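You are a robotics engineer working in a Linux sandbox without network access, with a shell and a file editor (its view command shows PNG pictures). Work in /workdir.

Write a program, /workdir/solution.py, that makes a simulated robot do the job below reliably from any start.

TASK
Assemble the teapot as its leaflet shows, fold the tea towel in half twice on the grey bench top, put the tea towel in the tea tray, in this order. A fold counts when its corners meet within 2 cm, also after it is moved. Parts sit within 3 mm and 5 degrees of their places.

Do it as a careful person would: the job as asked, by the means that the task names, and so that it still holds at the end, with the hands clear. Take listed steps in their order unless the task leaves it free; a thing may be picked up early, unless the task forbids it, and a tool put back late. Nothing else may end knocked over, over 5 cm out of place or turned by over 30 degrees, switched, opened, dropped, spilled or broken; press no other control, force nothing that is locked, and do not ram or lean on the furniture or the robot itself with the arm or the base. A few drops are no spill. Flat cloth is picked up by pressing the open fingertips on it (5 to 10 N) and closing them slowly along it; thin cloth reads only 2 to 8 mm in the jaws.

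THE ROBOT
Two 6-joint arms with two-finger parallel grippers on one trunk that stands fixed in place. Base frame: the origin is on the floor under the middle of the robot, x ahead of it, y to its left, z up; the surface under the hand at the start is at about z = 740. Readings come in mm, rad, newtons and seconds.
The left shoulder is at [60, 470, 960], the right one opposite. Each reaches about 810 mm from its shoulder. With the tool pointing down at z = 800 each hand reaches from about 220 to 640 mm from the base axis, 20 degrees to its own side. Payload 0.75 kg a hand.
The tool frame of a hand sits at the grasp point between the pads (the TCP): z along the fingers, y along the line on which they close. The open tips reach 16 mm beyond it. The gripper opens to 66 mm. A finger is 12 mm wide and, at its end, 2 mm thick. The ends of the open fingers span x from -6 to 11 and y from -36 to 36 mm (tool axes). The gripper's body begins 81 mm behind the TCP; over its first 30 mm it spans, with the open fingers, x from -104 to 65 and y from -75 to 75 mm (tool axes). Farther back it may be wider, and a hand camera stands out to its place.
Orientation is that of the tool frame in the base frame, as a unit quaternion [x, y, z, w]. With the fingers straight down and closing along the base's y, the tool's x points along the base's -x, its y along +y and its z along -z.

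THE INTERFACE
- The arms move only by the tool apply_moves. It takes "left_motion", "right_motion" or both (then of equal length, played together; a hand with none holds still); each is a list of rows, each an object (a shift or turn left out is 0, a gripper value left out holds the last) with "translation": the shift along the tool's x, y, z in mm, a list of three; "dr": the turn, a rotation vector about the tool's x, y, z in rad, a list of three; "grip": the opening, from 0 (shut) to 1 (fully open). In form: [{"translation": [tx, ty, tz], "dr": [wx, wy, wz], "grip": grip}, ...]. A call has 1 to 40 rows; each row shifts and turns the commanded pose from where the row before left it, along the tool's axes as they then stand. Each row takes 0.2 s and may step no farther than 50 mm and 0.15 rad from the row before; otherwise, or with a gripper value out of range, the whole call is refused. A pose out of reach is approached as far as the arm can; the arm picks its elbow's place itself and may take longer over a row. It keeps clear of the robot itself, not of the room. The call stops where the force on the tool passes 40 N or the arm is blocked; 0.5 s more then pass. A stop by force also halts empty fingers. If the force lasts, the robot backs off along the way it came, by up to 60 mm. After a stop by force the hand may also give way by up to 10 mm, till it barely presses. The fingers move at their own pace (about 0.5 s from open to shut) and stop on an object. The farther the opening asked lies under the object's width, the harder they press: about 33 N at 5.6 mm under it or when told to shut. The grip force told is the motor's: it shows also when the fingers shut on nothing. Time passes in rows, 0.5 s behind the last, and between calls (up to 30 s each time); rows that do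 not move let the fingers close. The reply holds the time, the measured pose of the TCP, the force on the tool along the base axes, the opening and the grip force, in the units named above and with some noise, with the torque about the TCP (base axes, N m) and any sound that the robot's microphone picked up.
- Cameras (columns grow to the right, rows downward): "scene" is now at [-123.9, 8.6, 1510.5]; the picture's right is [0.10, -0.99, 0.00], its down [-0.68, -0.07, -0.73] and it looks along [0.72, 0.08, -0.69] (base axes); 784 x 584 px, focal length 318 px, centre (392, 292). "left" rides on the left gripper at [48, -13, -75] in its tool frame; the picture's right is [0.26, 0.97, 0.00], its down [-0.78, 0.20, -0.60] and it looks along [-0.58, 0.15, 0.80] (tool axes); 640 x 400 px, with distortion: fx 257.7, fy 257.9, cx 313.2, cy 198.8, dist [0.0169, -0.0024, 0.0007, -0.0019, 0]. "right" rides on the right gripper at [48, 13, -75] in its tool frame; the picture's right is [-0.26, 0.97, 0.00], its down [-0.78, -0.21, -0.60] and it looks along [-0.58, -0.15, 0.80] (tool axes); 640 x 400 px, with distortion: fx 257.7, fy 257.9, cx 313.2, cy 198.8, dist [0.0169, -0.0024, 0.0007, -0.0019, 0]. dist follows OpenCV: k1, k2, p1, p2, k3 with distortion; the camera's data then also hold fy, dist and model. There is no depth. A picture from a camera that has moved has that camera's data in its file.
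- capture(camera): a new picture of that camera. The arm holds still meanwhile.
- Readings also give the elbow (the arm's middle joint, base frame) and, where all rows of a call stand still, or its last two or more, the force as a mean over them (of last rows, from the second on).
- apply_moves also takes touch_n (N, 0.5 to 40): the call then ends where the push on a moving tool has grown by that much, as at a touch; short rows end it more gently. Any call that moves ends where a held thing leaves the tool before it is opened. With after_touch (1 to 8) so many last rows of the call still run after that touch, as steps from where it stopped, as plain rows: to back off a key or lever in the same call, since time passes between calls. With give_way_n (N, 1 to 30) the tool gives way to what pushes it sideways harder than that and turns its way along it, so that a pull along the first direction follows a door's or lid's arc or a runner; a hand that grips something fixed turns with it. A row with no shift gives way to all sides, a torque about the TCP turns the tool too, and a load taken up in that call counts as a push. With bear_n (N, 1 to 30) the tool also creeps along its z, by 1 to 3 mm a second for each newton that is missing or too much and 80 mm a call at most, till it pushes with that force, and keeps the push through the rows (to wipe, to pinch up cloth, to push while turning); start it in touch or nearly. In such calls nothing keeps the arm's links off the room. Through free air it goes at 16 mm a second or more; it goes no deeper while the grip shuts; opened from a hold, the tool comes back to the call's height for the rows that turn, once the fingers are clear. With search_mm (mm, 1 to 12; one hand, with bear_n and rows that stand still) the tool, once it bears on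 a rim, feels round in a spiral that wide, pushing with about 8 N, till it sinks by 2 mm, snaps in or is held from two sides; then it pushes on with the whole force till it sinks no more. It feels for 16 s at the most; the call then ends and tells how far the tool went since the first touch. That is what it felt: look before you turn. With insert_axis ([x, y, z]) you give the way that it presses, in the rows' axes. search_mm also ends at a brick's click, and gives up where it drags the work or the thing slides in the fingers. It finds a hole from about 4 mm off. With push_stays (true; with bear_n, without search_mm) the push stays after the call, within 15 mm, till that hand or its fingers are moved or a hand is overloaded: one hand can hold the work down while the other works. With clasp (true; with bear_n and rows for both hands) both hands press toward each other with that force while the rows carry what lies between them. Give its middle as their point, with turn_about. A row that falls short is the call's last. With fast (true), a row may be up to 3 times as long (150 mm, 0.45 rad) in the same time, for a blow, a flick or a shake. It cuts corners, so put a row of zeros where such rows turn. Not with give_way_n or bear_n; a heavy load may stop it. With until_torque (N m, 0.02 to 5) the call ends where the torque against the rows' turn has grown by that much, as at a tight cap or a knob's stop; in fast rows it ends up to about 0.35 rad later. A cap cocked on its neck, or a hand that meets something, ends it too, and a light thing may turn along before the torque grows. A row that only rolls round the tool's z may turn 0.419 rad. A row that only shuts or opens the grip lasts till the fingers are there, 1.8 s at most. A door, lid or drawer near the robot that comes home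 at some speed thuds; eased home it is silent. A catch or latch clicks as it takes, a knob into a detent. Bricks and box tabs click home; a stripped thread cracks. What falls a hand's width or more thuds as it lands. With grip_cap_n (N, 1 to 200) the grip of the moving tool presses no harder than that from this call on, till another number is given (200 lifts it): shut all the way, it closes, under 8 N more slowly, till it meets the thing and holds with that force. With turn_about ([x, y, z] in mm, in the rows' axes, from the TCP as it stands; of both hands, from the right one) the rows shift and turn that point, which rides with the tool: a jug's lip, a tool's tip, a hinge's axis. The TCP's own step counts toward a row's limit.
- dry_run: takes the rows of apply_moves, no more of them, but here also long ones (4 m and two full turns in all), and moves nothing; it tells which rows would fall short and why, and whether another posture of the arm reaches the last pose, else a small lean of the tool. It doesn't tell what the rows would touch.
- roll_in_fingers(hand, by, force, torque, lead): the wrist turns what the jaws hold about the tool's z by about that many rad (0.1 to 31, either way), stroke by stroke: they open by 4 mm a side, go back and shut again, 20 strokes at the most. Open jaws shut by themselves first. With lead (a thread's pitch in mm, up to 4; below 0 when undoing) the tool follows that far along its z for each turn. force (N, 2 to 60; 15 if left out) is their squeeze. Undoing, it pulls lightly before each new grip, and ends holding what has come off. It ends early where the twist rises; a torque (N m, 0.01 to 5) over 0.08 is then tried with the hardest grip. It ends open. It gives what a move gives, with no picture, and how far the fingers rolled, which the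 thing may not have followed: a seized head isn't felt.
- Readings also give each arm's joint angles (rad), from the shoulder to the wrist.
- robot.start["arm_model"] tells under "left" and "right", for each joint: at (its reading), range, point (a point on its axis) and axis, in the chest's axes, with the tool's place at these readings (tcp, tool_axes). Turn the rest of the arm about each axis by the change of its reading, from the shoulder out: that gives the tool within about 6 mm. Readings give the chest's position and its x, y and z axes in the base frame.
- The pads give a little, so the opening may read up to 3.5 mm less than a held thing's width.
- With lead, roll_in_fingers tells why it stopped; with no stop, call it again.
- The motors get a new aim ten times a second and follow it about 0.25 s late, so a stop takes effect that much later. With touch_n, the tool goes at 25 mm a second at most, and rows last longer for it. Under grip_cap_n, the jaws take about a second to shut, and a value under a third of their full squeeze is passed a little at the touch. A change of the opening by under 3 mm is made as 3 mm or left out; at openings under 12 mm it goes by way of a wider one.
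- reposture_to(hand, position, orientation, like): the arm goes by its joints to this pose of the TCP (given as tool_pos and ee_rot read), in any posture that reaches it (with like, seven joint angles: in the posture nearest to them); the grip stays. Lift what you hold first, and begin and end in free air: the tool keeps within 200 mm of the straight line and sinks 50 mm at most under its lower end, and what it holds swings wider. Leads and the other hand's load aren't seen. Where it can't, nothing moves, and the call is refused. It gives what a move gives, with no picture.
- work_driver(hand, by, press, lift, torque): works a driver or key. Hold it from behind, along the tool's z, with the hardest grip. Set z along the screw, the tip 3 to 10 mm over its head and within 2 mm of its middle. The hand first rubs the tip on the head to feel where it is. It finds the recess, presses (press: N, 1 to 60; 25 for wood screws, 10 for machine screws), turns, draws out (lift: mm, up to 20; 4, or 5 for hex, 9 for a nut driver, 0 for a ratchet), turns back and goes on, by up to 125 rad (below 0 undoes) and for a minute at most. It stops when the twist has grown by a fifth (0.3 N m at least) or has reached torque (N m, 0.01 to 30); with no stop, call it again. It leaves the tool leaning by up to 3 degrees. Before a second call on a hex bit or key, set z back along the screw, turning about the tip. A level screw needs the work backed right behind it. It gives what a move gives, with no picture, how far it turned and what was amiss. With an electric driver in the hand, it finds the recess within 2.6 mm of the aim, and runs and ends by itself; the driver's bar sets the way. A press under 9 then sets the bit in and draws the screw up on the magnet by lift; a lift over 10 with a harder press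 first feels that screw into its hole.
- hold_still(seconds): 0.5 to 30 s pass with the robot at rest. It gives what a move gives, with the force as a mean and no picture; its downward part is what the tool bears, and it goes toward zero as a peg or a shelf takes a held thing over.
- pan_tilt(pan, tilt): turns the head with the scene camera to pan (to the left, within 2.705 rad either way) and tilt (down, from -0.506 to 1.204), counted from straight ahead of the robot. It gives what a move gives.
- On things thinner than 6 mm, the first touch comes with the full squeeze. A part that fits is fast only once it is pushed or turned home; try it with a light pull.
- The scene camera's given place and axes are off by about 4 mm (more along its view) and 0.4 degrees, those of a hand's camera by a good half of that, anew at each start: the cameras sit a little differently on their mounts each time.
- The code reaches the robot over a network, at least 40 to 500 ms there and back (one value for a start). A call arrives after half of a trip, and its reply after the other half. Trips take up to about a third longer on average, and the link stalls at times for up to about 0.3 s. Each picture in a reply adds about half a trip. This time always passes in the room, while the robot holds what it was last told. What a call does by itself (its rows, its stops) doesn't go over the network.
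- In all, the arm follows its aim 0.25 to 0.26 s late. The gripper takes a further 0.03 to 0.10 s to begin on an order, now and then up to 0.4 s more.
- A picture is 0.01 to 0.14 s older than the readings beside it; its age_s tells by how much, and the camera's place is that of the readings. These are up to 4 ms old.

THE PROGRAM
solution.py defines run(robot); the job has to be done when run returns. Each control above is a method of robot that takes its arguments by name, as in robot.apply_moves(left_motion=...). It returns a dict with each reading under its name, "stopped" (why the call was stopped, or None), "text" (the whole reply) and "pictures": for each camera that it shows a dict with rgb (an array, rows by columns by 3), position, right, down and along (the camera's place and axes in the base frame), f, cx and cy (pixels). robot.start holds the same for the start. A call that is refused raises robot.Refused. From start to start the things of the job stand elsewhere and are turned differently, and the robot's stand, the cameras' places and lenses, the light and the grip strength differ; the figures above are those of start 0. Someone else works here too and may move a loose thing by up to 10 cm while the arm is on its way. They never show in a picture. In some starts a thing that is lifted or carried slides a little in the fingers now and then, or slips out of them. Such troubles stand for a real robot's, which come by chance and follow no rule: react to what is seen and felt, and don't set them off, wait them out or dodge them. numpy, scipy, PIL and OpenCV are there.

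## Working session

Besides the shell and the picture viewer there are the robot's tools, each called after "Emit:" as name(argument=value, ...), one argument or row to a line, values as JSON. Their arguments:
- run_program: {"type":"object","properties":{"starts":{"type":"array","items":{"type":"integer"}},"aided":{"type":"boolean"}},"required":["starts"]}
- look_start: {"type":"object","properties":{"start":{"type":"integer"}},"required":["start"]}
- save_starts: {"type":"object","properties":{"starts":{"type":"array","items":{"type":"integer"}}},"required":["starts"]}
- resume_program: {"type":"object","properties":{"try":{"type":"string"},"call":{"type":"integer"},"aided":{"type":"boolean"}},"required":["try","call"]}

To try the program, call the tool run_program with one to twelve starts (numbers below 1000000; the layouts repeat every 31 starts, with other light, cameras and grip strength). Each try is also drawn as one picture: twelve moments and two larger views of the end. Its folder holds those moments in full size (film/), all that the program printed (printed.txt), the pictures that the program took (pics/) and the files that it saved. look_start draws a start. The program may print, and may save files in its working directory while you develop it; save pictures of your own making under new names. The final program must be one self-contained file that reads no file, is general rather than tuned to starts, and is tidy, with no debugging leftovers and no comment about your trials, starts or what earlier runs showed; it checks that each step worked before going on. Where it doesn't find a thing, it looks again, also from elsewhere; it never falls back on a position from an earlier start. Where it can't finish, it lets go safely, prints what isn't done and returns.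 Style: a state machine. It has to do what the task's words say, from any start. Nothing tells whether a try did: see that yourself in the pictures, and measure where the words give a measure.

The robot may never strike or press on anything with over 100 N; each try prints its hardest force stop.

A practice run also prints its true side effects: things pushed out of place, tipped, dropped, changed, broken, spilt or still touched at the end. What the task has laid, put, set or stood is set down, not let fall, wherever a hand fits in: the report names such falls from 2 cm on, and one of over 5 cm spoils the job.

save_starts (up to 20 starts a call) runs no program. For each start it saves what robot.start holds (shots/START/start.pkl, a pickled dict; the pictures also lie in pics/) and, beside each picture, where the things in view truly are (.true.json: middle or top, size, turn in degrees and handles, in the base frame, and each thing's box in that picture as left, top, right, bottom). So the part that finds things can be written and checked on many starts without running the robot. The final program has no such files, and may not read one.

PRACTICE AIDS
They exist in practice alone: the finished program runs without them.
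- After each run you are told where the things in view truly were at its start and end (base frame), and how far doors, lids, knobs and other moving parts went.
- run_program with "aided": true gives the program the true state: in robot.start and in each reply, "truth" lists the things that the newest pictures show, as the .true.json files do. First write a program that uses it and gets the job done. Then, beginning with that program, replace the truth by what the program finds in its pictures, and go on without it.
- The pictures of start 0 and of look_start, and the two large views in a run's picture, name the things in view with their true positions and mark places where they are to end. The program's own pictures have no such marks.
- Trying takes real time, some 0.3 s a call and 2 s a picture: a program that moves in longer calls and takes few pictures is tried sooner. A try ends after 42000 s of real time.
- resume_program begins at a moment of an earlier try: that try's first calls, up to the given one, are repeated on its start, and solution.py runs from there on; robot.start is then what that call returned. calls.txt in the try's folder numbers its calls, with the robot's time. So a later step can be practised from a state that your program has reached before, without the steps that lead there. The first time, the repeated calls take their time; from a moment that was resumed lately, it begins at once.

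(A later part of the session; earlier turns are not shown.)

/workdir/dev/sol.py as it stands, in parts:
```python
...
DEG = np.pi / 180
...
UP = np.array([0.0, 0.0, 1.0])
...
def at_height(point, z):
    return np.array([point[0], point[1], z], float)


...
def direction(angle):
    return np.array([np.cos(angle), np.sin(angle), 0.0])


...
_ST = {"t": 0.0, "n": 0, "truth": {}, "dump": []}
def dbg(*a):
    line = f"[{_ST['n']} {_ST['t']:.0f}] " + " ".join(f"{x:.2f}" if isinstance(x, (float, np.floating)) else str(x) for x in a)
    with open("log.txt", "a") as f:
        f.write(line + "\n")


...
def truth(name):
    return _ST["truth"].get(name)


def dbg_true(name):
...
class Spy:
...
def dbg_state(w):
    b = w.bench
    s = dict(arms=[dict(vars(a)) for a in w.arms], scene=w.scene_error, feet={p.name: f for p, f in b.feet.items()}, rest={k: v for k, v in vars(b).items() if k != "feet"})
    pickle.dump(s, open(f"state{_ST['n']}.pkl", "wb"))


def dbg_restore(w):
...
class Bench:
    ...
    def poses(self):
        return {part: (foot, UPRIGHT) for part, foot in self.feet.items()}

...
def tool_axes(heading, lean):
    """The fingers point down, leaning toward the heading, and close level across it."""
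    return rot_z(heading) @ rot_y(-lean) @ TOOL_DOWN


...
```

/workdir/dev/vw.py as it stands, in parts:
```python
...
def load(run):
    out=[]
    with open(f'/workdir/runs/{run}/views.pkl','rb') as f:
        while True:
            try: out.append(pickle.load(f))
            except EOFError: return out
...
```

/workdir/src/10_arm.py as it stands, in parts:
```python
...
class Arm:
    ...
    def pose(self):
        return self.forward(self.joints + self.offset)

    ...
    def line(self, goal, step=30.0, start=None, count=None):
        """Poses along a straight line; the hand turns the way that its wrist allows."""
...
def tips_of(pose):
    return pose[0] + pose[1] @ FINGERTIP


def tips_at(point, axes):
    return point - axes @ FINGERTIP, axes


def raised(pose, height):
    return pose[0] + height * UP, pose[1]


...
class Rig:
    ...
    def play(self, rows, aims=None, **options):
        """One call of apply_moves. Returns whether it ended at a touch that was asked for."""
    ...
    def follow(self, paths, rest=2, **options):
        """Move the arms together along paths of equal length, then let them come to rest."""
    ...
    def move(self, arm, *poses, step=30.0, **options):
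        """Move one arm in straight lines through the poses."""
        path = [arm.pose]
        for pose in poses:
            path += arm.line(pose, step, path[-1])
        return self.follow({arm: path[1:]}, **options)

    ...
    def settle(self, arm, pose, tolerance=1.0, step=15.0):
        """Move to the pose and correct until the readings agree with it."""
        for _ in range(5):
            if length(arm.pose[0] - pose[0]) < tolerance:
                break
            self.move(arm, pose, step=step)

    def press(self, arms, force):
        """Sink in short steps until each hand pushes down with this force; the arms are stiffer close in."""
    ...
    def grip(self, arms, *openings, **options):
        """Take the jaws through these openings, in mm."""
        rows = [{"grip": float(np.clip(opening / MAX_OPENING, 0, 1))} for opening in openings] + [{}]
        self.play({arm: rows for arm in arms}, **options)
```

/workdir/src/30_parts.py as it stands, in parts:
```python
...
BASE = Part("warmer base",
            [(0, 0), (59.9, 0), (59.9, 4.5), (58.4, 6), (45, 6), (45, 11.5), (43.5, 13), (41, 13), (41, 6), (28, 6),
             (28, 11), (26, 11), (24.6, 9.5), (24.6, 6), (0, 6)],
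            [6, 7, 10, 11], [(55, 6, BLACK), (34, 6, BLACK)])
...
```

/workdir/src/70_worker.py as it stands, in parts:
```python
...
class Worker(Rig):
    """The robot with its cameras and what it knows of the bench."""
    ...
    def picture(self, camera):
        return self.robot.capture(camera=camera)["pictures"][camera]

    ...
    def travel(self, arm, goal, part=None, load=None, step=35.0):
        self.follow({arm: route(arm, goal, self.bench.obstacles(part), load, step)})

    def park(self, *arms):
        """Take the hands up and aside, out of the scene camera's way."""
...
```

```bash
cd /workdir && cat src/70_worker.py dev/cl.py dev/c1.py dev/dbg.py dev/asm.py build.py
```

```text
# ---------------------------------------------------------------- looking and getting about

class Worker(Rig):
    """The robot with its cameras and what it knows of the bench."""

    def __init__(self, robot):
        super().__init__(robot)
        self.bench = Bench()
        self.scene_error = np.zeros(6)

    def picture(self, camera):
        return self.robot.capture(camera=camera)["pictures"][camera]

    def hand_view(self, arm):
        return dbg_view(self.picture(arm.side), arm)  #DBG
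        return View(self.picture(arm.side), arm)

    def scene_view(self):
        view = View(self.picture("scene"))
        view.correct(self.scene_error)
        return view

    def turn_head(self, attempt):
        self.robot.pan_tilt(pan=(0.05, 0.4, -0.3)[attempt % 3], tilt=0.88)

    def travel(self, arm, goal, part=None, load=None, step=35.0):
        self.follow({arm: route(arm, goal, self.bench.obstacles(part), load, step)})

    def park(self, *arms):
        """Take the hands up and aside, out of the scene camera's way."""
        for arm in arms:
            point = np.array([230, 660 * arm.sign, 1060.0])
            if length(arm.pose[0] - point) > 30:
                lift = np.clip(1000 - arm.pose[0][2], 0, 120)
                back = 0.25 * at_height(arm.shoulder - arm.pose[0], 0) * (length(arm.shoulder - arm.pose[0]) > 450)
                high = at_height(arm.pose[0] + back, max(arm.pose[0][2], 1030))
                self.move(arm, raised(arm.pose, lift), (high, arm.facing(high)), (point, arm.facing(point)), step=40)

    def survey_pictures(self, arm, targets, swing):
        """Pictures of each target from two sides, with the joint angles at which they were taken."""
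        shots = []
        for index, target in enumerate(targets):
            for side, least in ((1, 25), (-1, 50))[::(-1) ** index]:
                heading = bearing(target - arm.shoulder) + side * swing
                for slant in range(least, 70, 5):
                    axes = tool_axes(heading, min(slant - 25, 25) * DEG)
                    eye = at_height(target, 1010) - direction(heading) * (1010 - target[2]) * np.tan(slant * DEG)
                    pose = eye - axes @ arm.mount[0], axes
                    clear_of_arm = length((eye - arm.shoulder)[:2]) > 165
                    if clear_of_arm and arm.reaches(pose) and room(arm, pose, MAX_OPENING, self.bench.obstacles()) > 40:
                        self.travel(arm, pose)
                        shots.append((self.picture(arm.side), arm.joints))
                        break
        self.park(arm)
        return shots

    def feel_bench(self, arm):
        """Touch down lightly at spots far apart; returns the joint angles and the height at each."""
        obstacles = self.bench.obstacles()
        poses = [tips_at(spot, arm.facing(spot)) for spot in self.bench.open_spots(60)]
        poses = [pose for pose in poses if arm.reaches(raised(pose, 60)) and arm.reaches(pose)
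                 and room(arm, pose, MAX_OPENING, obstacles) > 20]
        touches, visited = [], [arm.shoulder * [1, 2, 1]]
        for _ in range(min(4, len(poses))):
            pose = max(poses, key=lambda pose: length(pose[0] - visited).min())
            self.travel(arm, raised(pose, 30))
            self.move(arm, raised(pose, 5), step=5)
            self.press([arm], 8)
            dbg("touch", arm.side, tips_of(pose), tips_of(arm.pose) - tips_of(pose), arm.force)  #DBG
            touches.append((arm, arm.joints, tips_of(pose)[2]))
            visited.append(pose[0])
            self.move(arm, raised(pose, 30), step=10)
        self.park(arm)
        return touches

    def survey(self, attempt):
        """Find everything, and calibrate both arms on the parts."""
        self.grip(self.arms, MAX_OPENING)
        self.park(*self.arms)
        self.turn_head(attempt)
        bench, scene = self.bench, self.scene_view()
        found = [scan(scene, part) for part in PARTS]
        bench.read_flat_things(scene)
        missing = [s.part.name for s in found if s.merit < GOOD_MATCH]
        missing += [name for name in ("towel", "tray", "leaflet") if getattr(bench, name) is None]
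        if missing:
            raise StepFailed("not found: " + ", ".join(missing))
        bench.feet = {s.part: s.foot for s in found}
        bench.handle = handle_bearing(scene, bench.feet[TEAPOT])
        views = []
        for arm in self.arms:
            targets = sorted(bench.feet.values(), key=lambda foot: length(foot - arm.shoulder))[:3 + attempt]
            shots = self.survey_pictures(arm, targets, (35 - 20 * attempt) * DEG)
            if len(shots) < 3:
                raise StepFailed(f"too few places for the {arm.side} hand to look from")
            calibrate_mount(arm, [picture for picture, _ in shots])
            views += [View(picture, arm, joints) for picture, joints in shots]
        calibration = Calibration(self.arms, scene, found)
        calibration.add_views(views)
        for arm in self.arms:
            calibration.touches += self.feel_bench(arm)
        calibration.adjust()
        dbg("cal", [(a.offset / DEG, a.shoulder - a.given_shoulder, rotvec(a.stand) / DEG) for a in self.arms], np.array([tips_of(a.forward(q + a.offset))[2] - z for a, q, z in calibration.touches]))  #DBG
        bench.feet, self.scene_error = calibration.feet, scene.error
        bench.read_flat_things(scene)
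        dbg("handle", bench.handle / DEG - 360, [(p.name, f[:2]) for p, f in bench.feet.items()])  #DBG


def T(w,cam='scene'):
    w.picture(cam);return np.array(truth('towel')['own_corners'])
def tip_pose(p,axes,z=0): return tips_at(at_height(p,741+z+6*abs(axes[2,0])),axes)
def pinch(w,poses,gap,force=6):
    arms=list(poses);w.grip(arms,gap,grip_cap_n=200)
    for a in arms:
        w.travel(a,raised(poses[a],30));w.settle(a,raised(poses[a],5),2,6)
    w.press(arms,force);dbg('pressed',[(tips_of(a.pose)-tips_of(poses[a]),a.force) for a in arms])
    w.grip(arms,*np.arange(gap-4,11,-4),0,0);dbg('shut',[a.opening for a in arms])
def snap(w,cam,name):
    from PIL import Image
    im=w.picture(cam)['rgb'];Image.fromarray(im if cam=='scene' else im[::-1,::-1]).save(f"s{_ST['n']:03d}_{name}.png");dbg(name,dbg_true('towel'))
def both(w,goals,count,**k): w.follow({a:a.line(g,count=count) for a,g in goals.items()},**k)
def run(robot):
    w=Worker(Spy(robot));dbg_restore(w);a=w.right
    for gap,out,head,off in((22,5,-45,0),(34,5,-45,0),(26,4,90,10),(38,4,90,10)):
        c=T(w);ax=tool_axes(head*DEG,0);inw=ax[:,1]*np.sign(ax[0,1]);p=c[0]+inw*(gap/2-out)+[0,off,0];pose=tip_pose(p,ax)
        dbg('TRIAL',gap,head,c[0]);pinch(w,{a:pose},gap);snap(w,'right','shut')
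        w.move(a,(pose[0]+inw*50+60*UP,ax),step=8);dbg('tips',tips_of(a.pose),a.opening);snap(w,'right','up')
        w.move(a,(pose[0]-inw*0+3*UP,ax),step=8);w.grip([a],12,gap);w.shift(a,40*UP,step=8);w.grip([a],66);snap(w,'right','down')
import pickle, time
np.set_printoptions(precision=1, suppress=True, linewidth=220)
_LOG = []
_ST = {"t": 0.0, "n": 0, "truth": {}, "dump": []}


def dbg(*a):
    line = f"[{_ST['n']} {_ST['t']:.0f}] " + " ".join(f"{x:.2f}" if isinstance(x, (float, np.floating)) else str(x) for x in a)
    with open("log.txt", "a") as f:
        f.write(line + "\n")


def dbg_reply(r, rows, options):
    x = [l for l in r["text"].split("\n") if not l.startswith(("t:", "left_", "right_", "chest", "head")) and "joints allow" not in l and "as much as was asked" not in l]
    if x:
        dbg("TEXT", x)


def truth(name):
    return _ST["truth"].get(name)


def dbg_true(name):
    name = name if isinstance(name, str) else name.name.split()[-1]
    t = truth(name)
    if t is None:
        return ""
    if "own_corners" in t:
        c = np.array(t["own_corners"])
        d = lambda i, j: round(float(np.linalg.norm(c[i] - c[j])))
        return f"TRUE {c.astype(int).tolist()} top {t['top_z']} open {t['lies_open']} d01 {d(0,1)} d23 {d(2,3)} d03 {d(0,3)} d12 {d(1,2)} d02 {d(0,2)} d13 {d(1,3)} " + str({k: v for k, v in t.items() if k not in ('name', 'corners', 'own_corners', 'top_z', 'lies_open', 'centre')})
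    return f"TRUE {t.get('centre', t.get('top'))} z {t.get('foot_top_z')} tilt {t.get('tilt')}"


class Spy:
    def __init__(self, robot):
        self._r = robot
        self.start = robot.start
        self.Refused = robot.Refused
        self._note(robot.start)

    def _note(self, r):
        if r.get("t") is not None:
            _ST["t"] = r["t"]
        for t in r.get("truth") or []:
            _ST["truth"][t["name"].split()[-1] if t["name"] != "tea tray" else "teatray"] = t

    def __getattr__(self, name):
        def call(**k):
            r = getattr(self._r, name)(**k)
            _ST["n"] += 1
            self._note(r)
            return r
        return call


def dbg_view(pic, arm):
    import sys
    with open("views.pkl", "ab") as f:
        pickle.dump(dict(n=_ST["n"], tag=sys._getframe(2).f_code.co_name, pic=pic, side=arm.side, q=arm.joints, w=arm.opening, offset=arm.offset, shoulder=arm.shoulder, stand=arm.stand, mount=arm.mount, truth=dict(_ST["truth"])), f)
    return View(pic, arm)


def dbg_state(w):
    b = w.bench
    s = dict(arms=[dict(vars(a)) for a in w.arms], scene=w.scene_error, feet={p.name: f for p, f in b.feet.items()}, rest={k: v for k, v in vars(b).items() if k != "feet"})
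    pickle.dump(s, open(f"state{_ST['n']}.pkl", "wb"))


def dbg_restore(w):
    import base64
    S = pickle.loads(base64.b64decode(STATES))
    s = min(S, key=lambda s: sum(length(a.joints - d["joints"]) for a, d in zip(w.arms, s["arms"])))
    for a, d in zip(w.arms, s["arms"]):
        vars(a).update({k: d[k] for k in ("offset", "shoulder", "stand", "mount", "slack") if k in d})
    if "scene" in s:
        w.scene_error = s["scene"]
        w.bench.feet = {p: s["feet"][p.name] for p in PARTS}
        vars(w.bench).update(s["rest"])
def run(robot):
    w=Worker(Spy(robot));w.survey(0);a=Assembly(w);fails=0;dbg_state(w)
    while len(a.built)<7 and fails<7:
        try:
            a.plan()
            a.pick()
            if a.goal is None: a.carry();a.insert();fails+=not a.check_seat()
            else: a.set_down()
        except StepFailed as e:
            dbg('FAILED',e);fails+=1
            if a.holding(): return
            a.hold=None;a.look_around(0)
    w.park(*w.arms);w.scene_view();dbg_state(w)
import sys,glob
# build.py final | dev [main file]
mode=sys.argv[1];out=[]
files=sorted(glob.glob('src/*.py'))
for f in files:
    s=open(f).read()
    if mode=='final': s=''.join(l for l in s.splitlines(True) if '#DBG' not in l)
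    out.append(s.rstrip('\n')+'\n')
    if mode!='final' and f.endswith('00_head.py'): out.append(open('dev/dbg.py').read())
if len(sys.argv)>3:
    import pickle,base64
    out.append('STATES=%r\n'%base64.b64encode(pickle.dumps([pickle.load(open(f,'rb')) for f in sys.argv[3:]])))
if len(sys.argv)>2: out.append(open(sys.argv[2]).read())
open('dev/sol.py' if mode=='lib' else 'solution.py','w').write('\n\n'.join(out))
```

```bash
cd /workdir && cat src/75_assembly.py src/60_grasp.py
```

```text
# ---------------------------------------------------------------- assembling the teapot

class Assembly:
    """Puts the teapot together on its base, part by part."""

    def __init__(self, worker):
        self.worker, self.bench = worker, worker.bench
        self.built = [BASE]
        self.arm = self.hold = self.goal = self.axes = None

    @property
    def part(self):
        return PARTS[len(self.built)]

    @property
    def builder(self):
        return min(self.worker.arms, key=lambda arm: length(arm.shoulder - self.bench.feet[BASE]))

    @property
    def seat(self):
        fit = FITS[self.part]
        # The play in the seat is used to keep the stack over the middle of the base.
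        socket, base = self.bench.feet[fit.socket], self.bench.feet[BASE]
        off = at_height(socket - base, 0)
        return at_height(socket - off * min(0.8 / (length(off) + 1e-6), 1), base[2] + fit.seat)

    @property
    def landmark(self):
        """The part by which the stack is best recognised."""
        return [part for part in self.built if part.radius > 40][-1]

    def sighting(self, view, part, reach, screens=None):
        poses = self.bench.poses
        return Sighting(view, part, poses[part], {**poses, **(screens or {})}).search(reach)

    def shift_stack(self, foot):
        shift = at_height(foot - self.bench.feet[self.landmark], 0)
        self.bench.feet.update({part: self.bench.feet[part] + shift for part in self.built})

    def look_around(self, attempt):
        """Find the stack and the loose parts anew with the scene camera."""
        worker, feet = self.worker, self.bench.feet
        worker.park(*worker.arms)
        worker.turn_head(attempt)
        scene = worker.scene_view()
        for part in [self.landmark] + PARTS[len(self.built):]:
            seen = self.sighting(scene, part, 3).refine()
            if seen.merit < GOOD_MATCH:
                seen = scan(scene, part)
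            dbg("around", part.name, seen.merit, seen.foot, dbg_true(part))  #DBG
            if seen.merit < GOOD_MATCH:
                raise StepFailed(f"the {part.name} is not to be seen")
            if part is self.landmark:
                self.shift_stack(seen.foot)
            else:
                feet[part] = Sighting(scene, part, (self.bench.on_top(seen.foot), UPRIGHT)).search(3).refine().foot
        self.bench.handle = handle_bearing(scene, feet[TEAPOT])
        self.bench.read_flat_things(scene)

    def holds(self, arm, start, end, onto):
        """The cost and the tool axes at both ends for taking the part from one place to another."""
        part, bench = self.part, self.bench
        around, beside = bench.obstacles(part, *(onto if start[2] > BENCH + 4 else [])), bench.obstacles(part, *onto)
        best = np.inf, None, None
        for lean in LEANS:
            if 2 * lean / DEG > best[0]:
                break
            across = bench.handle + np.array([90, -90]) * DEG if part is TEAPOT else None
            cost, pick = best_hold(arm, part, start, lean, around, across)
            if pick is not None:
                if part is TEAPOT:
                    across = bearing(-pick[:, 0]) - bench.handle + np.array([-120, -135]) * DEG
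                more, place = best_hold(arm, part, end, lean, beside, across)
                if cost + more < best[0]:
                    best = cost + more, pick, place
        return best

    def plan(self):
        """Choose the arm and the hold: straight to the seat, or else to a spot where the builder takes over."""
        bench, foot = self.bench, self.bench.feet[self.part]
        self.arm, self.goal = self.builder, None
        cost, *self.axes = self.holds(self.arm, foot, self.seat, self.built)
        if cost < 100:
            return
        spots = [spot for spot in bench.open_spots(80, self.part) if abs(spot[1]) < 250]
        spots.sort(key=lambda spot: abs(length((spot - self.builder.shoulder)[:2]) - 520) + 0.1 * spot[0])
        giver = min(self.worker.arms, key=lambda arm: length(arm.shoulder - foot))
        for spot in spots:
            first, *axes = self.holds(giver, foot, spot, [])
            if first < cost and self.holds(self.builder, spot, self.seat, self.built)[0] < min(cost, 120):
                self.arm, self.goal, self.axes = giver, spot, axes
                return
        if cost == np.inf:
            raise StepFailed(f"no hand can take the {self.part.name} to its place")

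    def unseated_poses(self):
        """The ways in which the part may rest on the rim of its seat: level, or with one side sunk in."""
        depth = min(FITS[self.part].depth, 9)
        angle = depth / (2 * self.part.section[1, 0])
        return [(self.seat + depth * UP, UPRIGHT),
                *((self.seat + depth / 2 * UP, rot(angle * direction(k * 45 * DEG))) for k in range(8))]

    def find_part(self, reach):
        """The part as the hand's camera sees it, where it should be."""
        foot, view = self.bench.feet[self.part], self.worker.hand_view(self.arm)
        guesses = [((foot, UPRIGHT), 1)]
        if length((foot - self.seat)[:2]) < 20:
            guesses = [((self.seat, UPRIGHT), 1)] + [(pose, 0.9) for pose in self.unseated_poses()]
        seen = likeliest(view, self.part, guesses, reach, 25, self.bench.poses)
        dbg("seen", self.part.name, seen.merit, seen.foot, seen.tilt / DEG, dbg_true(self.part))  #DBG
        if seen.merit < (FAIR_MATCH if length(seen.foot - foot) < 8 else GOOD_MATCH):
            raise StepFailed(f"the {self.part.name} is not where it was")
        self.bench.feet[self.part] = seen.foot
        return seen

    def holding(self):
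        return self.hold is not None and self.arm.opening > max(FITS[self.part].width - 6, 1.0)

    def check_hold(self):
        """See that the part is in the fingers, and how far it has slid or swung in them."""
        if not self.holding():
            raise StepFailed(f"the {self.part.name} is not in the fingers")
        view = self.worker.hand_view(self.arm)
        seen, axes = as_held(view, self.part, self.hold), view.tool[1]
        dbg("hold", self.part.name, self.arm.opening, seen.merit, seen.foot, seen.tilt / DEG, (seen.foot - view.tool[0]) @ axes - self.hold[0], dbg_true(self.part))  #DBG
        if seen.merit > FAIR_MATCH:
            self.hold = (seen.foot - view.tool[0]) @ axes, axes.T @ seen.axes
        return seen

    def pick(self):
        worker, arm, part, fit = self.worker, self.arm, self.part, FITS[self.part]
        dbg("plan", part.name, arm.side, self.goal, [(round(bearing(-a[:, 0]) / DEG), round(np.arccos(-a[2, 2]) / DEG)) for a in self.axes])  #DBG
        worker.park(*(other for other in worker.arms if other is not arm))
        worker.grip([arm], MAX_OPENING, grip_cap_n=fit.squeeze)
        worker.travel(arm, vantage(grasp_pose(arm, part, self.bench.feet[part], self.axes[0])))
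        seen = self.find_part(30)
        grasp = grasp_pose(arm, part, seen.foot + fit.tips * (seen.axes[:, 2] - UP), self.axes[0])
        worker.grip([arm], fit.gap)
        worker.move(arm, raised(grasp, 25), raised(grasp, 15), step=12)
        worker.settle(arm, raised(grasp, 14), 1.5, 4)
        worker.settle(arm, grasp, 1.2, 4)
        worker.grip([arm], *np.linspace(fit.gap, fit.width, 4)[1:], 0, grip_cap_n=fit.squeeze)
        point, axes = arm.pose
        foot = (seen.foot - point) @ axes
        swing = np.cross(UP, seen.axes[:, 2]) @ axes[:, 1]
        self.hold = np.array([foot[0], -arm.sign * fit.aside, foot[2]]), rot_y(swing) @ axes.T
        worker.shift(arm, (14 + fit.depth * (seen.foot[2] > BENCH + 4)) * UP, step=6)
        self.check_hold()

    def holding_at(self, foot):
        """The pose that has the held part upright with its foot at this point."""
        axes = self.axes[1]
        axes = rot(np.cross(axes @ self.hold[1][:, 2], UP)) @ axes
        return foot - axes @ self.hold[0], axes

    def carry_to(self, pose):
        load = self.hold[0] + surface(self.part, self.bench.handle) @ self.hold[1].T
        self.worker.travel(self.arm, pose, self.part, load, step=20)

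    def carry(self):
        """Take the part over its seat, and see on the way whether the stack still stands where it did."""
        arm, fit = self.arm, FITS[self.part]
        above = raised(self.holding_at(self.seat), fit.depth + 20)
        back, aside = unit(at_height(above[1][:, 0], 0)), above[1][:, 1]
        obstacles = self.bench.obstacles(self.part)
        shifts = [30 * back + 30 * UP, 150 * back, 110 * aside + 40 * UP, -110 * aside + 40 * UP, 200 * back + 80 * UP]
        for shift in shifts[self.part is TEAPOT:]:
            pose = above[0] + shift, above[1]
            if arm.reaches(pose) and room(arm, pose, arm.opening, obstacles) > 15:
                self.carry_to(pose)
                held = self.check_hold()
                seen = self.sighting(held.view, self.landmark, 30, {self.part: (held.foot, held.axes)}).refine()
                dbg("stack?", seen.merit, seen.share, seen.foot - self.bench.feet[self.landmark])  #DBG
                if seen.merit > 0.35:
                    if length(seen.foot - self.bench.feet[self.landmark]) > 3 or fit.socket is BASE:
                        self.shift_stack(seen.foot)
                    self.carry_to(raised(self.holding_at(self.seat), fit.depth + 20))
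                    return
        raise StepFailed(f"the {self.landmark.name} is not where it was")

    def release(self, foot):
        worker, arm, fit = self.worker, self.arm, FITS[self.part]
        worker.grip([arm], fit.width + 4, min(fit.width + 14, MAX_OPENING))
        self.hold, self.bench.feet[self.part] = None, foot
        point, axes = arm.pose
        worker.shift(arm, 25 * UP, step=6)
        worker.grip([arm], MAX_OPENING)
        worker.move(arm, vantage((point + fit.aside * (0.5 * UP - arm.sign * axes[:, 1]), axes)))

    def set_down(self):
        """Stand the part on the spot where the other hand takes it over."""
        self.carry_to(raised(self.holding_at(self.goal), 18))
        self.check_hold()
        self.worker.move(self.arm, self.holding_at(self.goal), step=4)
        self.release(self.goal)

    def insert(self):
        """Lower the part as far as the fingers may follow; if it rests on the rim, circle until it finds the mouth."""
        worker, arm, fit = self.worker, self.arm, FITS[self.part]
        for radius in (1.5, 3.0):
            self.check_hold()
            point, axes = home = self.holding_at(self.seat)
            lowest = max(self.seat[2] + fit.depth - tips_of(home)[2] + 6 * abs(axes[2, 0]), 0)
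            inside = max(fit.depth - 7, lowest)
            worker.settle(arm, raised(home, fit.depth + 3), 1.0, 5)
            worker.move(arm, raised(home, inside), step=2)
            dbg("lowered", arm.pose[0] - home[0] - inside * UP, inside, arm.force)  #DBG
            if arm.pose[0][2] - point[2] > inside + 2:
                worker.follow({arm: [(point + radius * min(4 - 4 * t, 1) * direction(6 * np.pi * t) + inside * UP, axes)
                                     for t in np.linspace(0, 1, 22)]})
                dbg("circled", arm.pose[0] - home[0] - inside * UP, arm.force)  #DBG
            if arm.pose[0][2] - point[2] < inside + 2.5:
                if inside > lowest:
                    worker.move(arm, raised(home, lowest), step=5)
                return self.release(self.seat)
            if radius > 2 and arm.pose[0][2] - point[2] < 14:
                return self.release(self.seat)
            worker.move(arm, raised(home, fit.depth + 8), step=4)
        raise StepFailed(f"the {self.part.name} does not go into its seat")

    def check_seat(self):
        """Whether the part sits level in its seat; if so, it counts as built."""
        part, seen = self.part, self.find_part(14)
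        if part is TEAPOT:
            self.bench.handle += bearing(self.axes[1][:, 0]) - bearing(self.axes[0][:, 0])
        dbg("SEATED", part.name, seen.merit, seen.foot - self.seat, seen.tilt / DEG, dbg_true(part), dbg_true(FITS[part].socket))  #DBG
        if seen.tilt > 2.5 * DEG or abs(seen.foot[2] - self.seat[2]) > 2 or length(seen.foot - self.seat) > 5:
            return False
        self.bench.feet[part] = at_height(seen.foot, self.seat[2])
        self.built.append(part)
        return True
# ---------------------------------------------------------------- holding the parts

# tips: height of the fingertips' lower corners on the part; aside: their distance from its axis; width: what they close on;
# gap: their opening beforehand; squeeze in N; seat: height of its foot in the finished teapot;
# depth: how far it sinks into its seat; socket: the part that takes it.
Fit = namedtuple("Fit", "tips aside width gap squeeze seat depth socket")
FITS = {DISH: Fit(2.0, 0, 48.0, 64, 25, 6.0, 5, BASE),
        TEALIGHT: Fit(4.0, 0, 38.0, 54, 20, 10.0, 9, DISH),
        RING: Fit(27.0, 47.3, 3.4, 26, 25, 6.0, 7, BASE),
        TEAPOT: Fit(81.0, 0, 57.8, 66, 200, 45.0, 6, RING),
        STRAINER: Fit(53.0, 0, 58.0, 66, 20, 82.0, 55, TEAPOT),
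        LID: Fit(16.0, 0, 17.4, 40, 20, 141.0, 8, STRAINER)}
LEANS = np.arange(0, 51, 5) * DEG


def grasp_pose(arm, part, foot, axes):
    fit = FITS[part]
    return tips_at(foot + (fit.tips + 6 * abs(axes[2, 0])) * UP + arm.sign * fit.aside * axes[:, 1], axes)


def vantage(pose):
    """The pose from which the hand's camera sees well what the hand would hold at the given pose."""
    point, axes = pose
    return point - 50 * axes[:, 2] + 20 * unit(at_height(axes[:, 0], 0)), axes


def best_hold(arm, part, foot, lean, obstacles, headings=None):
    """The handiest tool axes for a part at a place, with their cost; that is infinite if none will do."""
    straight = bearing(foot - arm.shoulder)
    best = np.inf, None
    for heading in straight + np.arange(-135, 136, 15) * DEG if headings is None else headings:
        pose = grasp_pose(arm, part, foot, tool_axes(heading, lean))
        poses = pose, vantage(pose), raised(pose, FITS[part].depth + 20)
        if all(map(arm.reaches, poses)):
            gap = min(room(arm, each, FITS[part].gap, obstacles) for each in poses[:2])
            cost = (lean + 0.2 * abs(wrap(heading - straight))) / DEG + 3 * max(20 - gap, 0)
            if gap > 4 and cost < best[0]:
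                best = cost, pose[1]
    return best
```

```bash
cd /workdir && ls runs/015_start25 runs/014_start25 && cat runs/015_start25/log.txt | cut -c1-330 | head -30; cat dev/rep.py dev/mont.py
```

```text
runs/014_start25:
calls.txt
film
film.png
log.txt
pics
printed.txt
solution.py
state349.pkl
state96.pkl
views.pkl

runs/015_start25:
calls.txt
film
film.png
log.txt
pics
printed.txt
s011_shut.png
s013_up.png
s018_down.png
s039_shut.png
s041_up.png
s046_down.png
s056_shut.png
s058_up.png
s063_down.png
s084_shut.png
s086_up.png
s091_down.png
solution.py
[1 649] TRIAL 22 -45 [289. -97. 741.]
[9 664] pressed [(array([1.6, 1.1, 0. ]), array([-0.6, -0.9,  7.7]))]
[10 666] shut [0.0]
[11 666] shut TRUE [[293, -91, 740], [557, -117, 741], [576, 285, 741], [295, 293, 744]] top 752.0 open 1.0 d01 265 d23 281 d03 384 d12 402 d02 471 d13 487 {}
[12 669] tips [327.2 -58.9 795.7] 0.00
[13 669] up TRUE [[282, -103, 741], [557, -117, 741], [576, 285, 741], [295, 293, 744]] top 744.0 open 1.0 d01 275 d23 281 d03 396 d12 402 d02 487 d13 487 {}
[18 677] down TRUE [[282, -103, 742], [557, -117, 741], [576, 285, 741], [295, 293, 744]] top 744.0 open 1.0 d01 275 d23 281 d03 396 d12 402 d02 487 d13 487 {}
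[19 677] TRIAL 34 -45 [ 282. -103.  742.]
[37 701] pressed [(array([ 3.9,  4. , -0.5]), array([-1.3, -2.9,  8.3]))]
[38 704] shut [1.8]
[39 704] shut TRUE [[301, -94, 763], [547, -128, 741], [570, 275, 741], [289, 285, 744]] top 763.0 open 1.0 d01 249 d23 281 d03 380 d12 404 d02 457 d13 487 {}
[40 708] tips [320.8 -65.2 784.2] 1.80
[41 708] up TRUE [[326, -70, 806], [544, -130, 741], [569, 272, 741], [288, 283, 744]] top 806.0 open 1.0 d01 235 d23 281 d03 360 d12 403 d02 425 d13 486 {}
[46 716] down TRUE [[271, -111, 756], [540, -137, 741], [564, 266, 741], [282, 274, 744]] top 756.0 open 1.0 d01 271 d23 282 d03 385 d12 404 d02 478 d13 485 {}
[47 716] TRIAL 26 90 [ 271. -111.  756.]
[54 730] pressed [(array([-0.3,  1.1,  0.1]), array([-0.1, -0.7,  6.1]))]
[55 737] shut [8.8]
[56 737] shut TRUE [[275, -111, 745], [540, -137, 741], [564, 266, 741], [282, 274, 744]] top 752.0 open 1.0 d01 266 d23 282 d03 385 d12 404 d02 475 d13 485 {}
[57 741] tips [ 329.8 -104.7  795.4] 1.80
[58 741] up TRUE [[330, -111, 797], [549, -137, 741], [559, 266, 741], [278, 265, 743]] top 800.0 open 0.97 d01 228 d23 281 d03 383 d12 403 d02 445 d13 485 {}
[63 749] down TRUE [[271, -122, 742], [546, -137, 741], [559, 266, 741], [278, 266, 743]] top 745.0 open 1.0 d01 275 d23 281 d03 388 d12 403 d02 483 d13 484 {}
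[64 749] TRIAL 38 90 [ 271. -122.  742.]
[82 773] pressed [(array([2.8, 5.5, 0.4]), array([-0.1, -1.2,  8.3]))]
[83 780] shut [4.2]
[84 780] shut TRUE [[286, -120, 740], [534, -145, 741], [551, 258, 741], [269, 253, 743]] top 759.0 open 0.98 d01 249 d23 282 d03 373 d12 403 d02 462 d13 478 {}
[85 784] tips [ 332.1 -118.1  787.7] 2.40
[86 784] up TRUE [[331, -133, 787], [543, -145, 741], [541, 258, 741], [261, 232, 743]] top 805.0 open 0.95 d01 217 d23 281 d03 374 d12 403 d02 446 d13 471 {}
[91 796] down TRUE [[265, -128, 741], [533, -146, 741], [542, 256, 741], [261, 233, 743]] top 762.0 open 0.97 d01 269 d23 282 d03 361 d12 402 d02 473 d13 467 {}
def rep(f,*pairs):
    f='/workdir/'+(f if '/' in f else __import__('glob').glob(f'/workdir/src/{f}*')[0][9:]);s=open(f).read()
    for a,b in zip(pairs[::2],pairs[1::2]):
        if '...' in a and a not in s:
            x,y=a.split('...');assert s.count(x)==1,(x,s.count(x));i=s.index(x);j=s.index(y,i+len(x)) if y else len(s);s=s[:i]+b+s[j:]
        else:
            assert s.count(a)==1,(a,s.count(a));s=s.replace(a,b)
    open(f,'w').write(s)
import sys,cv2,numpy as np,os
# usage: mont.py out cols scale rot files...
out,cols,sc,rot=sys.argv[1],int(sys.argv[2]),float(sys.argv[3]),int(sys.argv[4])
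ims=[]
for f in sys.argv[5:]:
    im=cv2.imread(f)
    if rot and 'scene' not in f: im=im[::-1,::-1].copy()
    if im.shape[1]==784: im=im[100:500,72:712].copy()
    im=cv2.resize(im,(int(640*sc),int(400*sc)),interpolation=cv2.INTER_CUBIC if sc>1 else cv2.INTER_AREA)
    cv2.putText(im,os.path.basename(f)[:-4],(5,15),0,0.5,(0,255,255),1)
    ims.append(im)
while len(ims)%cols: ims.append(ims[0]*0)
cv2.imwrite(out,np.vstack([np.hstack(ims[i:i+cols]) for i in range(0,len(ims),cols)]))
```

```bash
cd /workdir && cat > dev/cl.py <<'E'
def T(w,cam='scene'):
    w.picture(cam);return np.array(truth('towel')['own_corners'])
def tip_pose(p,axes,z=0): return tips_at(at_height(p,741+z+6*abs(axes[2,0])),axes)
def slide(w,shifts,openings):
    w.play({a:[{"translation":(s@a.pose[1]/len(openings)).tolist(),"grip":o/66} for o in openings]+[{},{}] for a,s in shifts.items()})
def pinch(w,poses,gap,force=6,inw=None):
    arms=list(poses);w.grip(arms,gap,grip_cap_n=200)
    for a in arms:
        w.travel(a,raised(poses[a],25));w.settle(a,raised(poses[a],8),2,6);w.move(a,raised(poses[a],1),step=3)
    w.press(arms,force);dbg('pressed',[(tips_of(a.pose)-tips_of(poses[a]),a.force) for a in arms])
    slide(w,{a:(inw[a]*gap/2 if inw else 0*UP) for a in arms},np.linspace(gap,0,int(gap/4)+1)[1:]);dbg('shut',[(a.opening,tips_of(a.pose)-tips_of(poses[a]),a.force) for a in arms])
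def snap(w,cams,name):
    from PIL import Image
    for cam in cams.split():
        im=w.picture(cam)['rgb'];Image.fromarray(im if cam=='scene' else im[::-1,::-1]).save(f"s{_ST['n']:03d}_{cam}_{name}.png")
    dbg(name,dbg_true('towel'),[(tips_of(a.pose),a.opening) for a in w.arms])
def both(w,goals,count,**k): w.follow({a:a.line(g,count=count) for a,g in goals.items()},**k)
E
cat > dev/c2.py <<'E'
def run(robot):
    w=Worker(Spy(robot));dbg_restore(w);L,R=w.arms;c=T(w);dbg(c,w.bench.feet[BASE],w.bench.tray)
    near={R:0,L:3};far={R:1,L:2};gap=34
    inw={a:direction(-a.sign*45*DEG) for a in w.arms}
    pinch(w,{a:tip_pose(c[near[a]]+inw[a]*(gap/2-5),tool_axes(-a.sign*135*DEG,10*DEG)) for a in w.arms},gap,inw=inw)
    snap(w,'left right','shut')
    p0={a:tips_of(a.pose) for a in w.arms}
    both(w,{a:tip_pose(p0[a]+[0,-a.sign*3,0],tool_axes(-a.sign*120*DEG,10*DEG),40) for a in w.arms},6)
    snap(w,'left right','up')
    both(w,{a:tip_pose([260,p0[a][1]-a.sign*3],tool_axes(-a.sign*90*DEG,20*DEG),125) for a in w.arms},10)
    snap(w,'left right scene','top');c=T(w)
    inw={a:direction(-a.sign*135*DEG) for a in w.arms}
    end=lambda a,z,back=0:tip_pose(c[far[a]]+inw[a]*27-[back,0,0],tool_axes(-a.sign*45*DEG,10*DEG),z)
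    both(w,{a:end(a,35,15) for a in w.arms},12)
    snap(w,'left right','near');c=T(w)
    both(w,{a:end(a,7) for a in w.arms},6)
    snap(w,'left right','down')
    slide(w,{a:-inw[a]*30 for a in w.arms},[8,14,20,20,20,20])
    both(w,{a:raised(a.pose,50) for a in w.arms},5);w.grip(w.arms,66)
    snap(w,'left right','free');w.park(*w.arms);snap(w,'scene','end');dbg_state(w)
E
cat > dev/mk.sh <<'E'
cat dev/cl.py dev/$1.py > /tmp/main.py; shift; python build.py dev /tmp/main.py ${@:-runs/014_start25/state349.pkl}
E
sh dev/mk.sh c2
```

```text
(no output)
```

Emit:
resume_program(
  try="014_start25",
  call=348,
  aided=true,
)

```text
start 25: the program ran to its end; ended at 708 s after 36 calls; force stops 0; side effects: none; picture: runs/016_start25/film.png
truly, at the start (base frame, mm): teapot warmer base middle [428.0, 413.0, 746.0], turned -87.0 degrees; candle dish middle [589.0, -254.0, 746.0], turned -119.0 degrees; tealight middle [590.0, -155.0, 748.0], turned 68.0 degrees; warmer ring middle [579.0, 463.0, 762.0], turned 78.0 degrees; enamel teapot middle [278.0, 435.0, 786.0], turned -85.0 degrees; tea strainer middle [454.0, 564.0, 773.0], turned -144.0 degrees; teapot lid middle [713.0, -420.0, 756.0], turned 56.0 degrees; tea towel middle [439.0, 104.0, 741.0], its own corners [[289.0, -99.0, 741.0], [570.0, -104.0, 741.0], [582.0, 299.0, 741.0], [301.0, 303.0, 743.0]], 100% lying open; grey bench top top [550.0, 100.0, 740.0], turned -90.0 degrees; tray top [373.0, -267.0, 746.0], turned -100.0 degrees; teapot leaflet middle [766.0, 300.0, 873.0], turned -88.0 degrees
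truly, at the end (base frame, mm): teapot warmer base middle [428.0, 413.0, 746.0], turned -87.0 degrees; warmer ring middle [427.0, 413.0, 768.0], turned 71.0 degrees; enamel teapot middle [402.0, 430.0, 837.0], turned -47.0 degrees; tea strainer middle [402.0, 430.0, 861.0], turned -173.0 degrees; teapot lid middle [401.0, 430.0, 903.0], turned -179.0 degrees; tea towel middle [394.0, 102.0, 743.0], its own corners [[458.0, -99.0, 743.0], [460.0, -100.0, 741.0], [463.0, 300.0, 741.0], [455.0, 283.0, 743.0]], 52% lying open; grey bench top top [550.0, 100.0, 740.0], turned -90.0 degrees; tray top [373.0, -267.0, 746.0], turned -100.0 degrees
```

```bash
cd /workdir; cat > dev/last.sh <<'E'
d=$(ls -d runs/* | tail -1); echo $d; cut -c1-${W:-300} $d/log.txt | sed 's/array//g; s/ d02 [0-9]* d13 [0-9]*//; s/{}//; s/  */ /g'; cat $d/printed.txt | tail -5; python dev/mont.py /tmp/m.png ${1:-4} ${2:-0.6} 0 $d/s[0-9]*.png
E
sh dev/last.sh
```

```text
runs/016_start25
[1 649] [[ 289. -97. 741.]
 [ 570. -104. 741.]
 [ 582. 297. 741.]
 [ 302. 301. 744.]] [427.7 415.4 740. ] [[ 223.1 -343.3 754. ]
 [ 483.5 -386.9 754. ]
 [ 516.9 -187.7 754. ]
 [ 256.5 -144.1 754. ]]
[10 674] pressed [(([ 0.6, 0.4, -0.1]), ([1. , 0.4, 6.7])), (([ 1.9, 2.6, -0.3]), ([ 0.2, -0.5, 7.3]))]
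[11 677] shut [(1.8, ([10.6, -9.1, -0.1]), ([-4.5, 1.9, 12.2])), (1.8, ([ 9.3, 12.6, -0.2]), ([-3.2, -4. , 8.5]))]
[13 677] shut TRUE [[314, -84, 756], [549, -110, 741], [578, 292, 741], [318, 282, 748]] top 756.0 open 0.99 d01 237 d23 260 d03 366 d12 403 [(([321.1, 283.5, 742. ]), 1.8), (([306.8, -75.9, 741.8]), 1.8)]
[16 680] up TRUE [[315, -84, 789], [551, -111, 741], [577, 291, 741], [321, 280, 783]] top 789.0 open 0.98 d01 242 d23 260 d03 364 d12 403 [(([323.4, 281.7, 777.1]), 1.4), (([309.2, -74.4, 775.1]), 1.8)]
[20 683] top TRUE [[262, -89, 879], [456, -99, 741], [464, 304, 741], [258, 281, 875]] top 883.0 open 0.83 d01 238 d23 247 d03 370 d12 403 [(([259.1, 281.6, 869.6]), 1.4), (([260.6, -74.7, 868.2]), 1.8)]
[24 688] near TRUE [[415, -88, 789], [458, -100, 741], [462, 303, 741], [428, 281, 784]] top 789.0 open 0.53 d01 66 d23 59 d03 369 d12 403 [(([427.9, 283.2, 778.6]), 1.4), (([421.7, -78.9, 775.1]), 1.8)]
[28 691] down TRUE [[430, -89, 762], [461, -97, 741], [463, 300, 741], [445, 267, 763]] top 763.0 open 0.52 d01 38 d23 44 d03 356 d12 397 [(([445. , 268.8, 757.2]), 1.4), (([437. , -80.7, 748.2]), 1.8)]
[33 697] free TRUE [[458, -99, 743], [460, -100, 741], [463, 300, 741], [455, 283, 743]] top 759.0 open 0.52 d01 3 d23 19 d03 382 d12 400 [(([466.6, 307.7, 800.6]), 65.5), (([ 460.6, -103.9, 798.8]), 65.8)]
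[36 708] end TRUE [[458, -99, 743], [460, -100, 741], [463, 300, 741], [455, 283, 743]] top 759.0 open 0.52 d01 3 d23 19 d03 382 d12 400 [(([ 225.7, 652.8, 1042.5]), 65.5), (([ 222.6, -658.8, 1042.2]), 65.8)]
```

View /tmp/m.png

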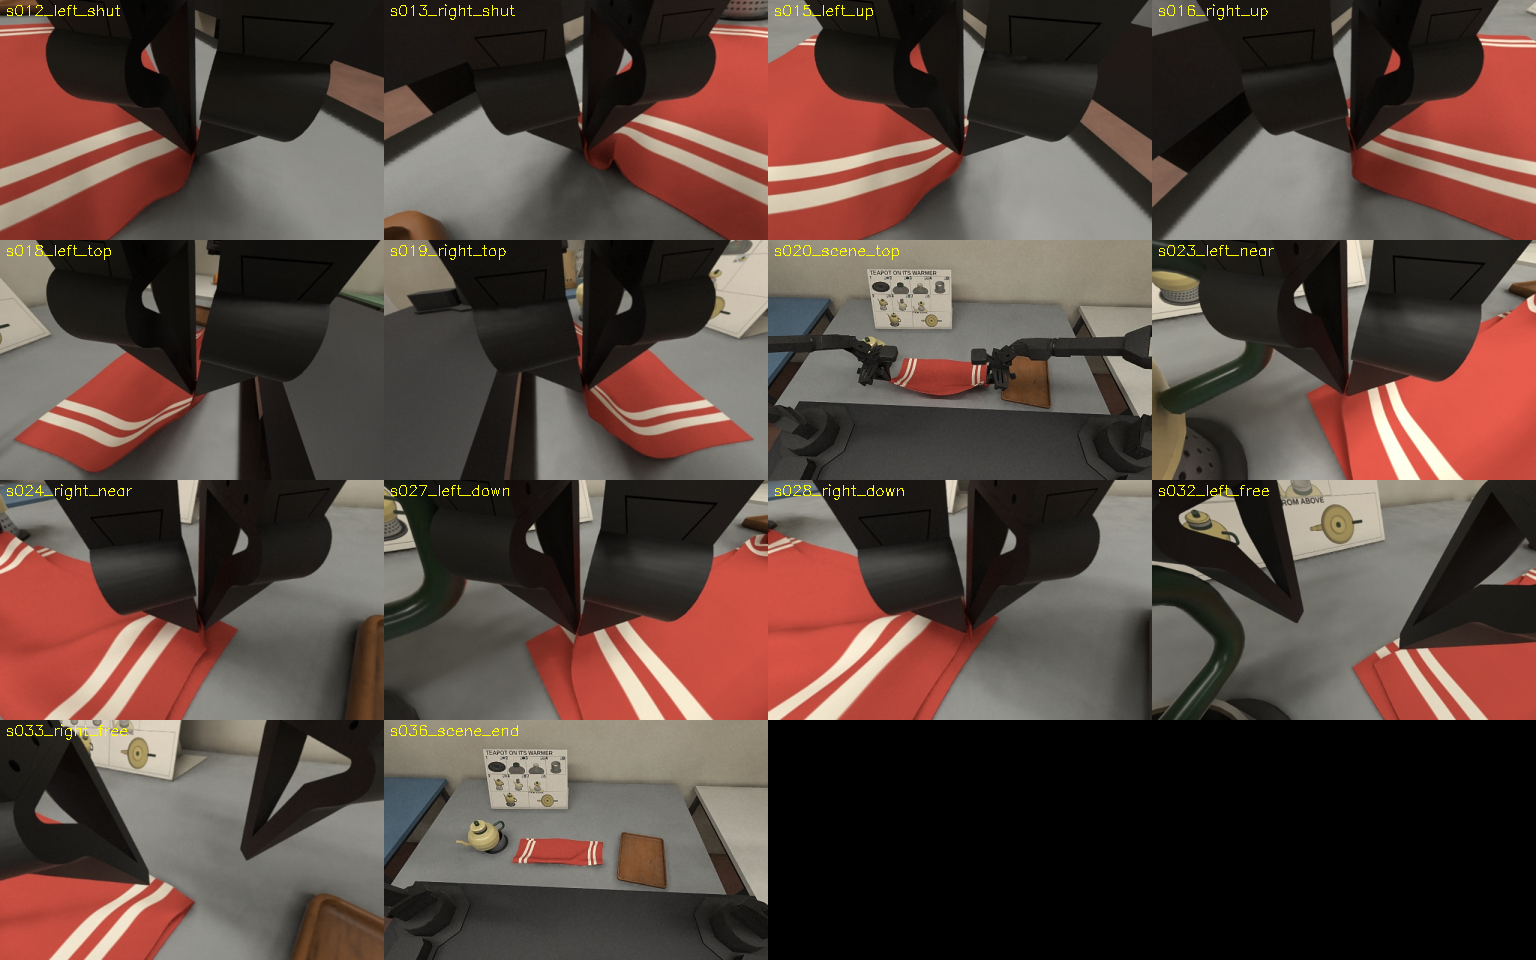

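```bash
cd /workdir && cat > dev/lay.py <<'E'
import json,glob,numpy as np
def lay(s):
    d={}
    for f in sorted(glob.glob(f'shots/{s}/**/*.true.json',recursive=True)):
        j=json.load(open(f));j=j if isinstance(j,list) else j.get('things',j)
        for t in j: d[t['name'].split()[-1]]=t
    return d
if __name__=='__main__':
  for s in range(31):
    d=lay(s);c=np.array(d['towel']['own_corners'])[:,:2];b=np.array(d['base']['centre'][:2]);t=d['tray']
    k=[x for x in d['base'] if 'turn' in x or 'yaw' in x][0]
    nl=c[np.argmax(c@[-1,1])];nr=c[np.argmax(c@[-1,-1])];v=nl-b
    print(s,'base',b.astype(int),int(d['base'][k]),'pot',int(d['teapot'][k]),'NL',nl.astype(int),'NR',nr.astype(int),'d',int(np.hypot(*v)),int(np.degrees(np.arctan2(v[1],v[0]))),'tray',np.array(t.get('top',t.get('centre')))[:2].astype(int),int(t[k]+90),'leaf',np.array(d['leaflet']['centre'][:2]).astype(int))
E
python dev/lay.py
```

```text
Traceback (most recent call last):
  File "/workdir/dev/lay.py", line 13, in <module>
    print(s,'base',b.astype(int),int(d['base'][k]),'pot',int(d['teapot'][k]),'NL',nl.astype(int),'NR',nr.astype(int),'d',int(np.hypot(*v)),int(np.degrees(np.arctan2(v[1],v[0]))),'tray',np.array(t.get('top',t.get('centre')))[:2].astype(int),int(t[k]+90),'leaf',np.array(d['leaflet']['centre'][:2]).astype(int))
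                                                                                                                                                                                                                                                                             ~^^^^^^^^^^^
KeyError: 'leaflet'
```

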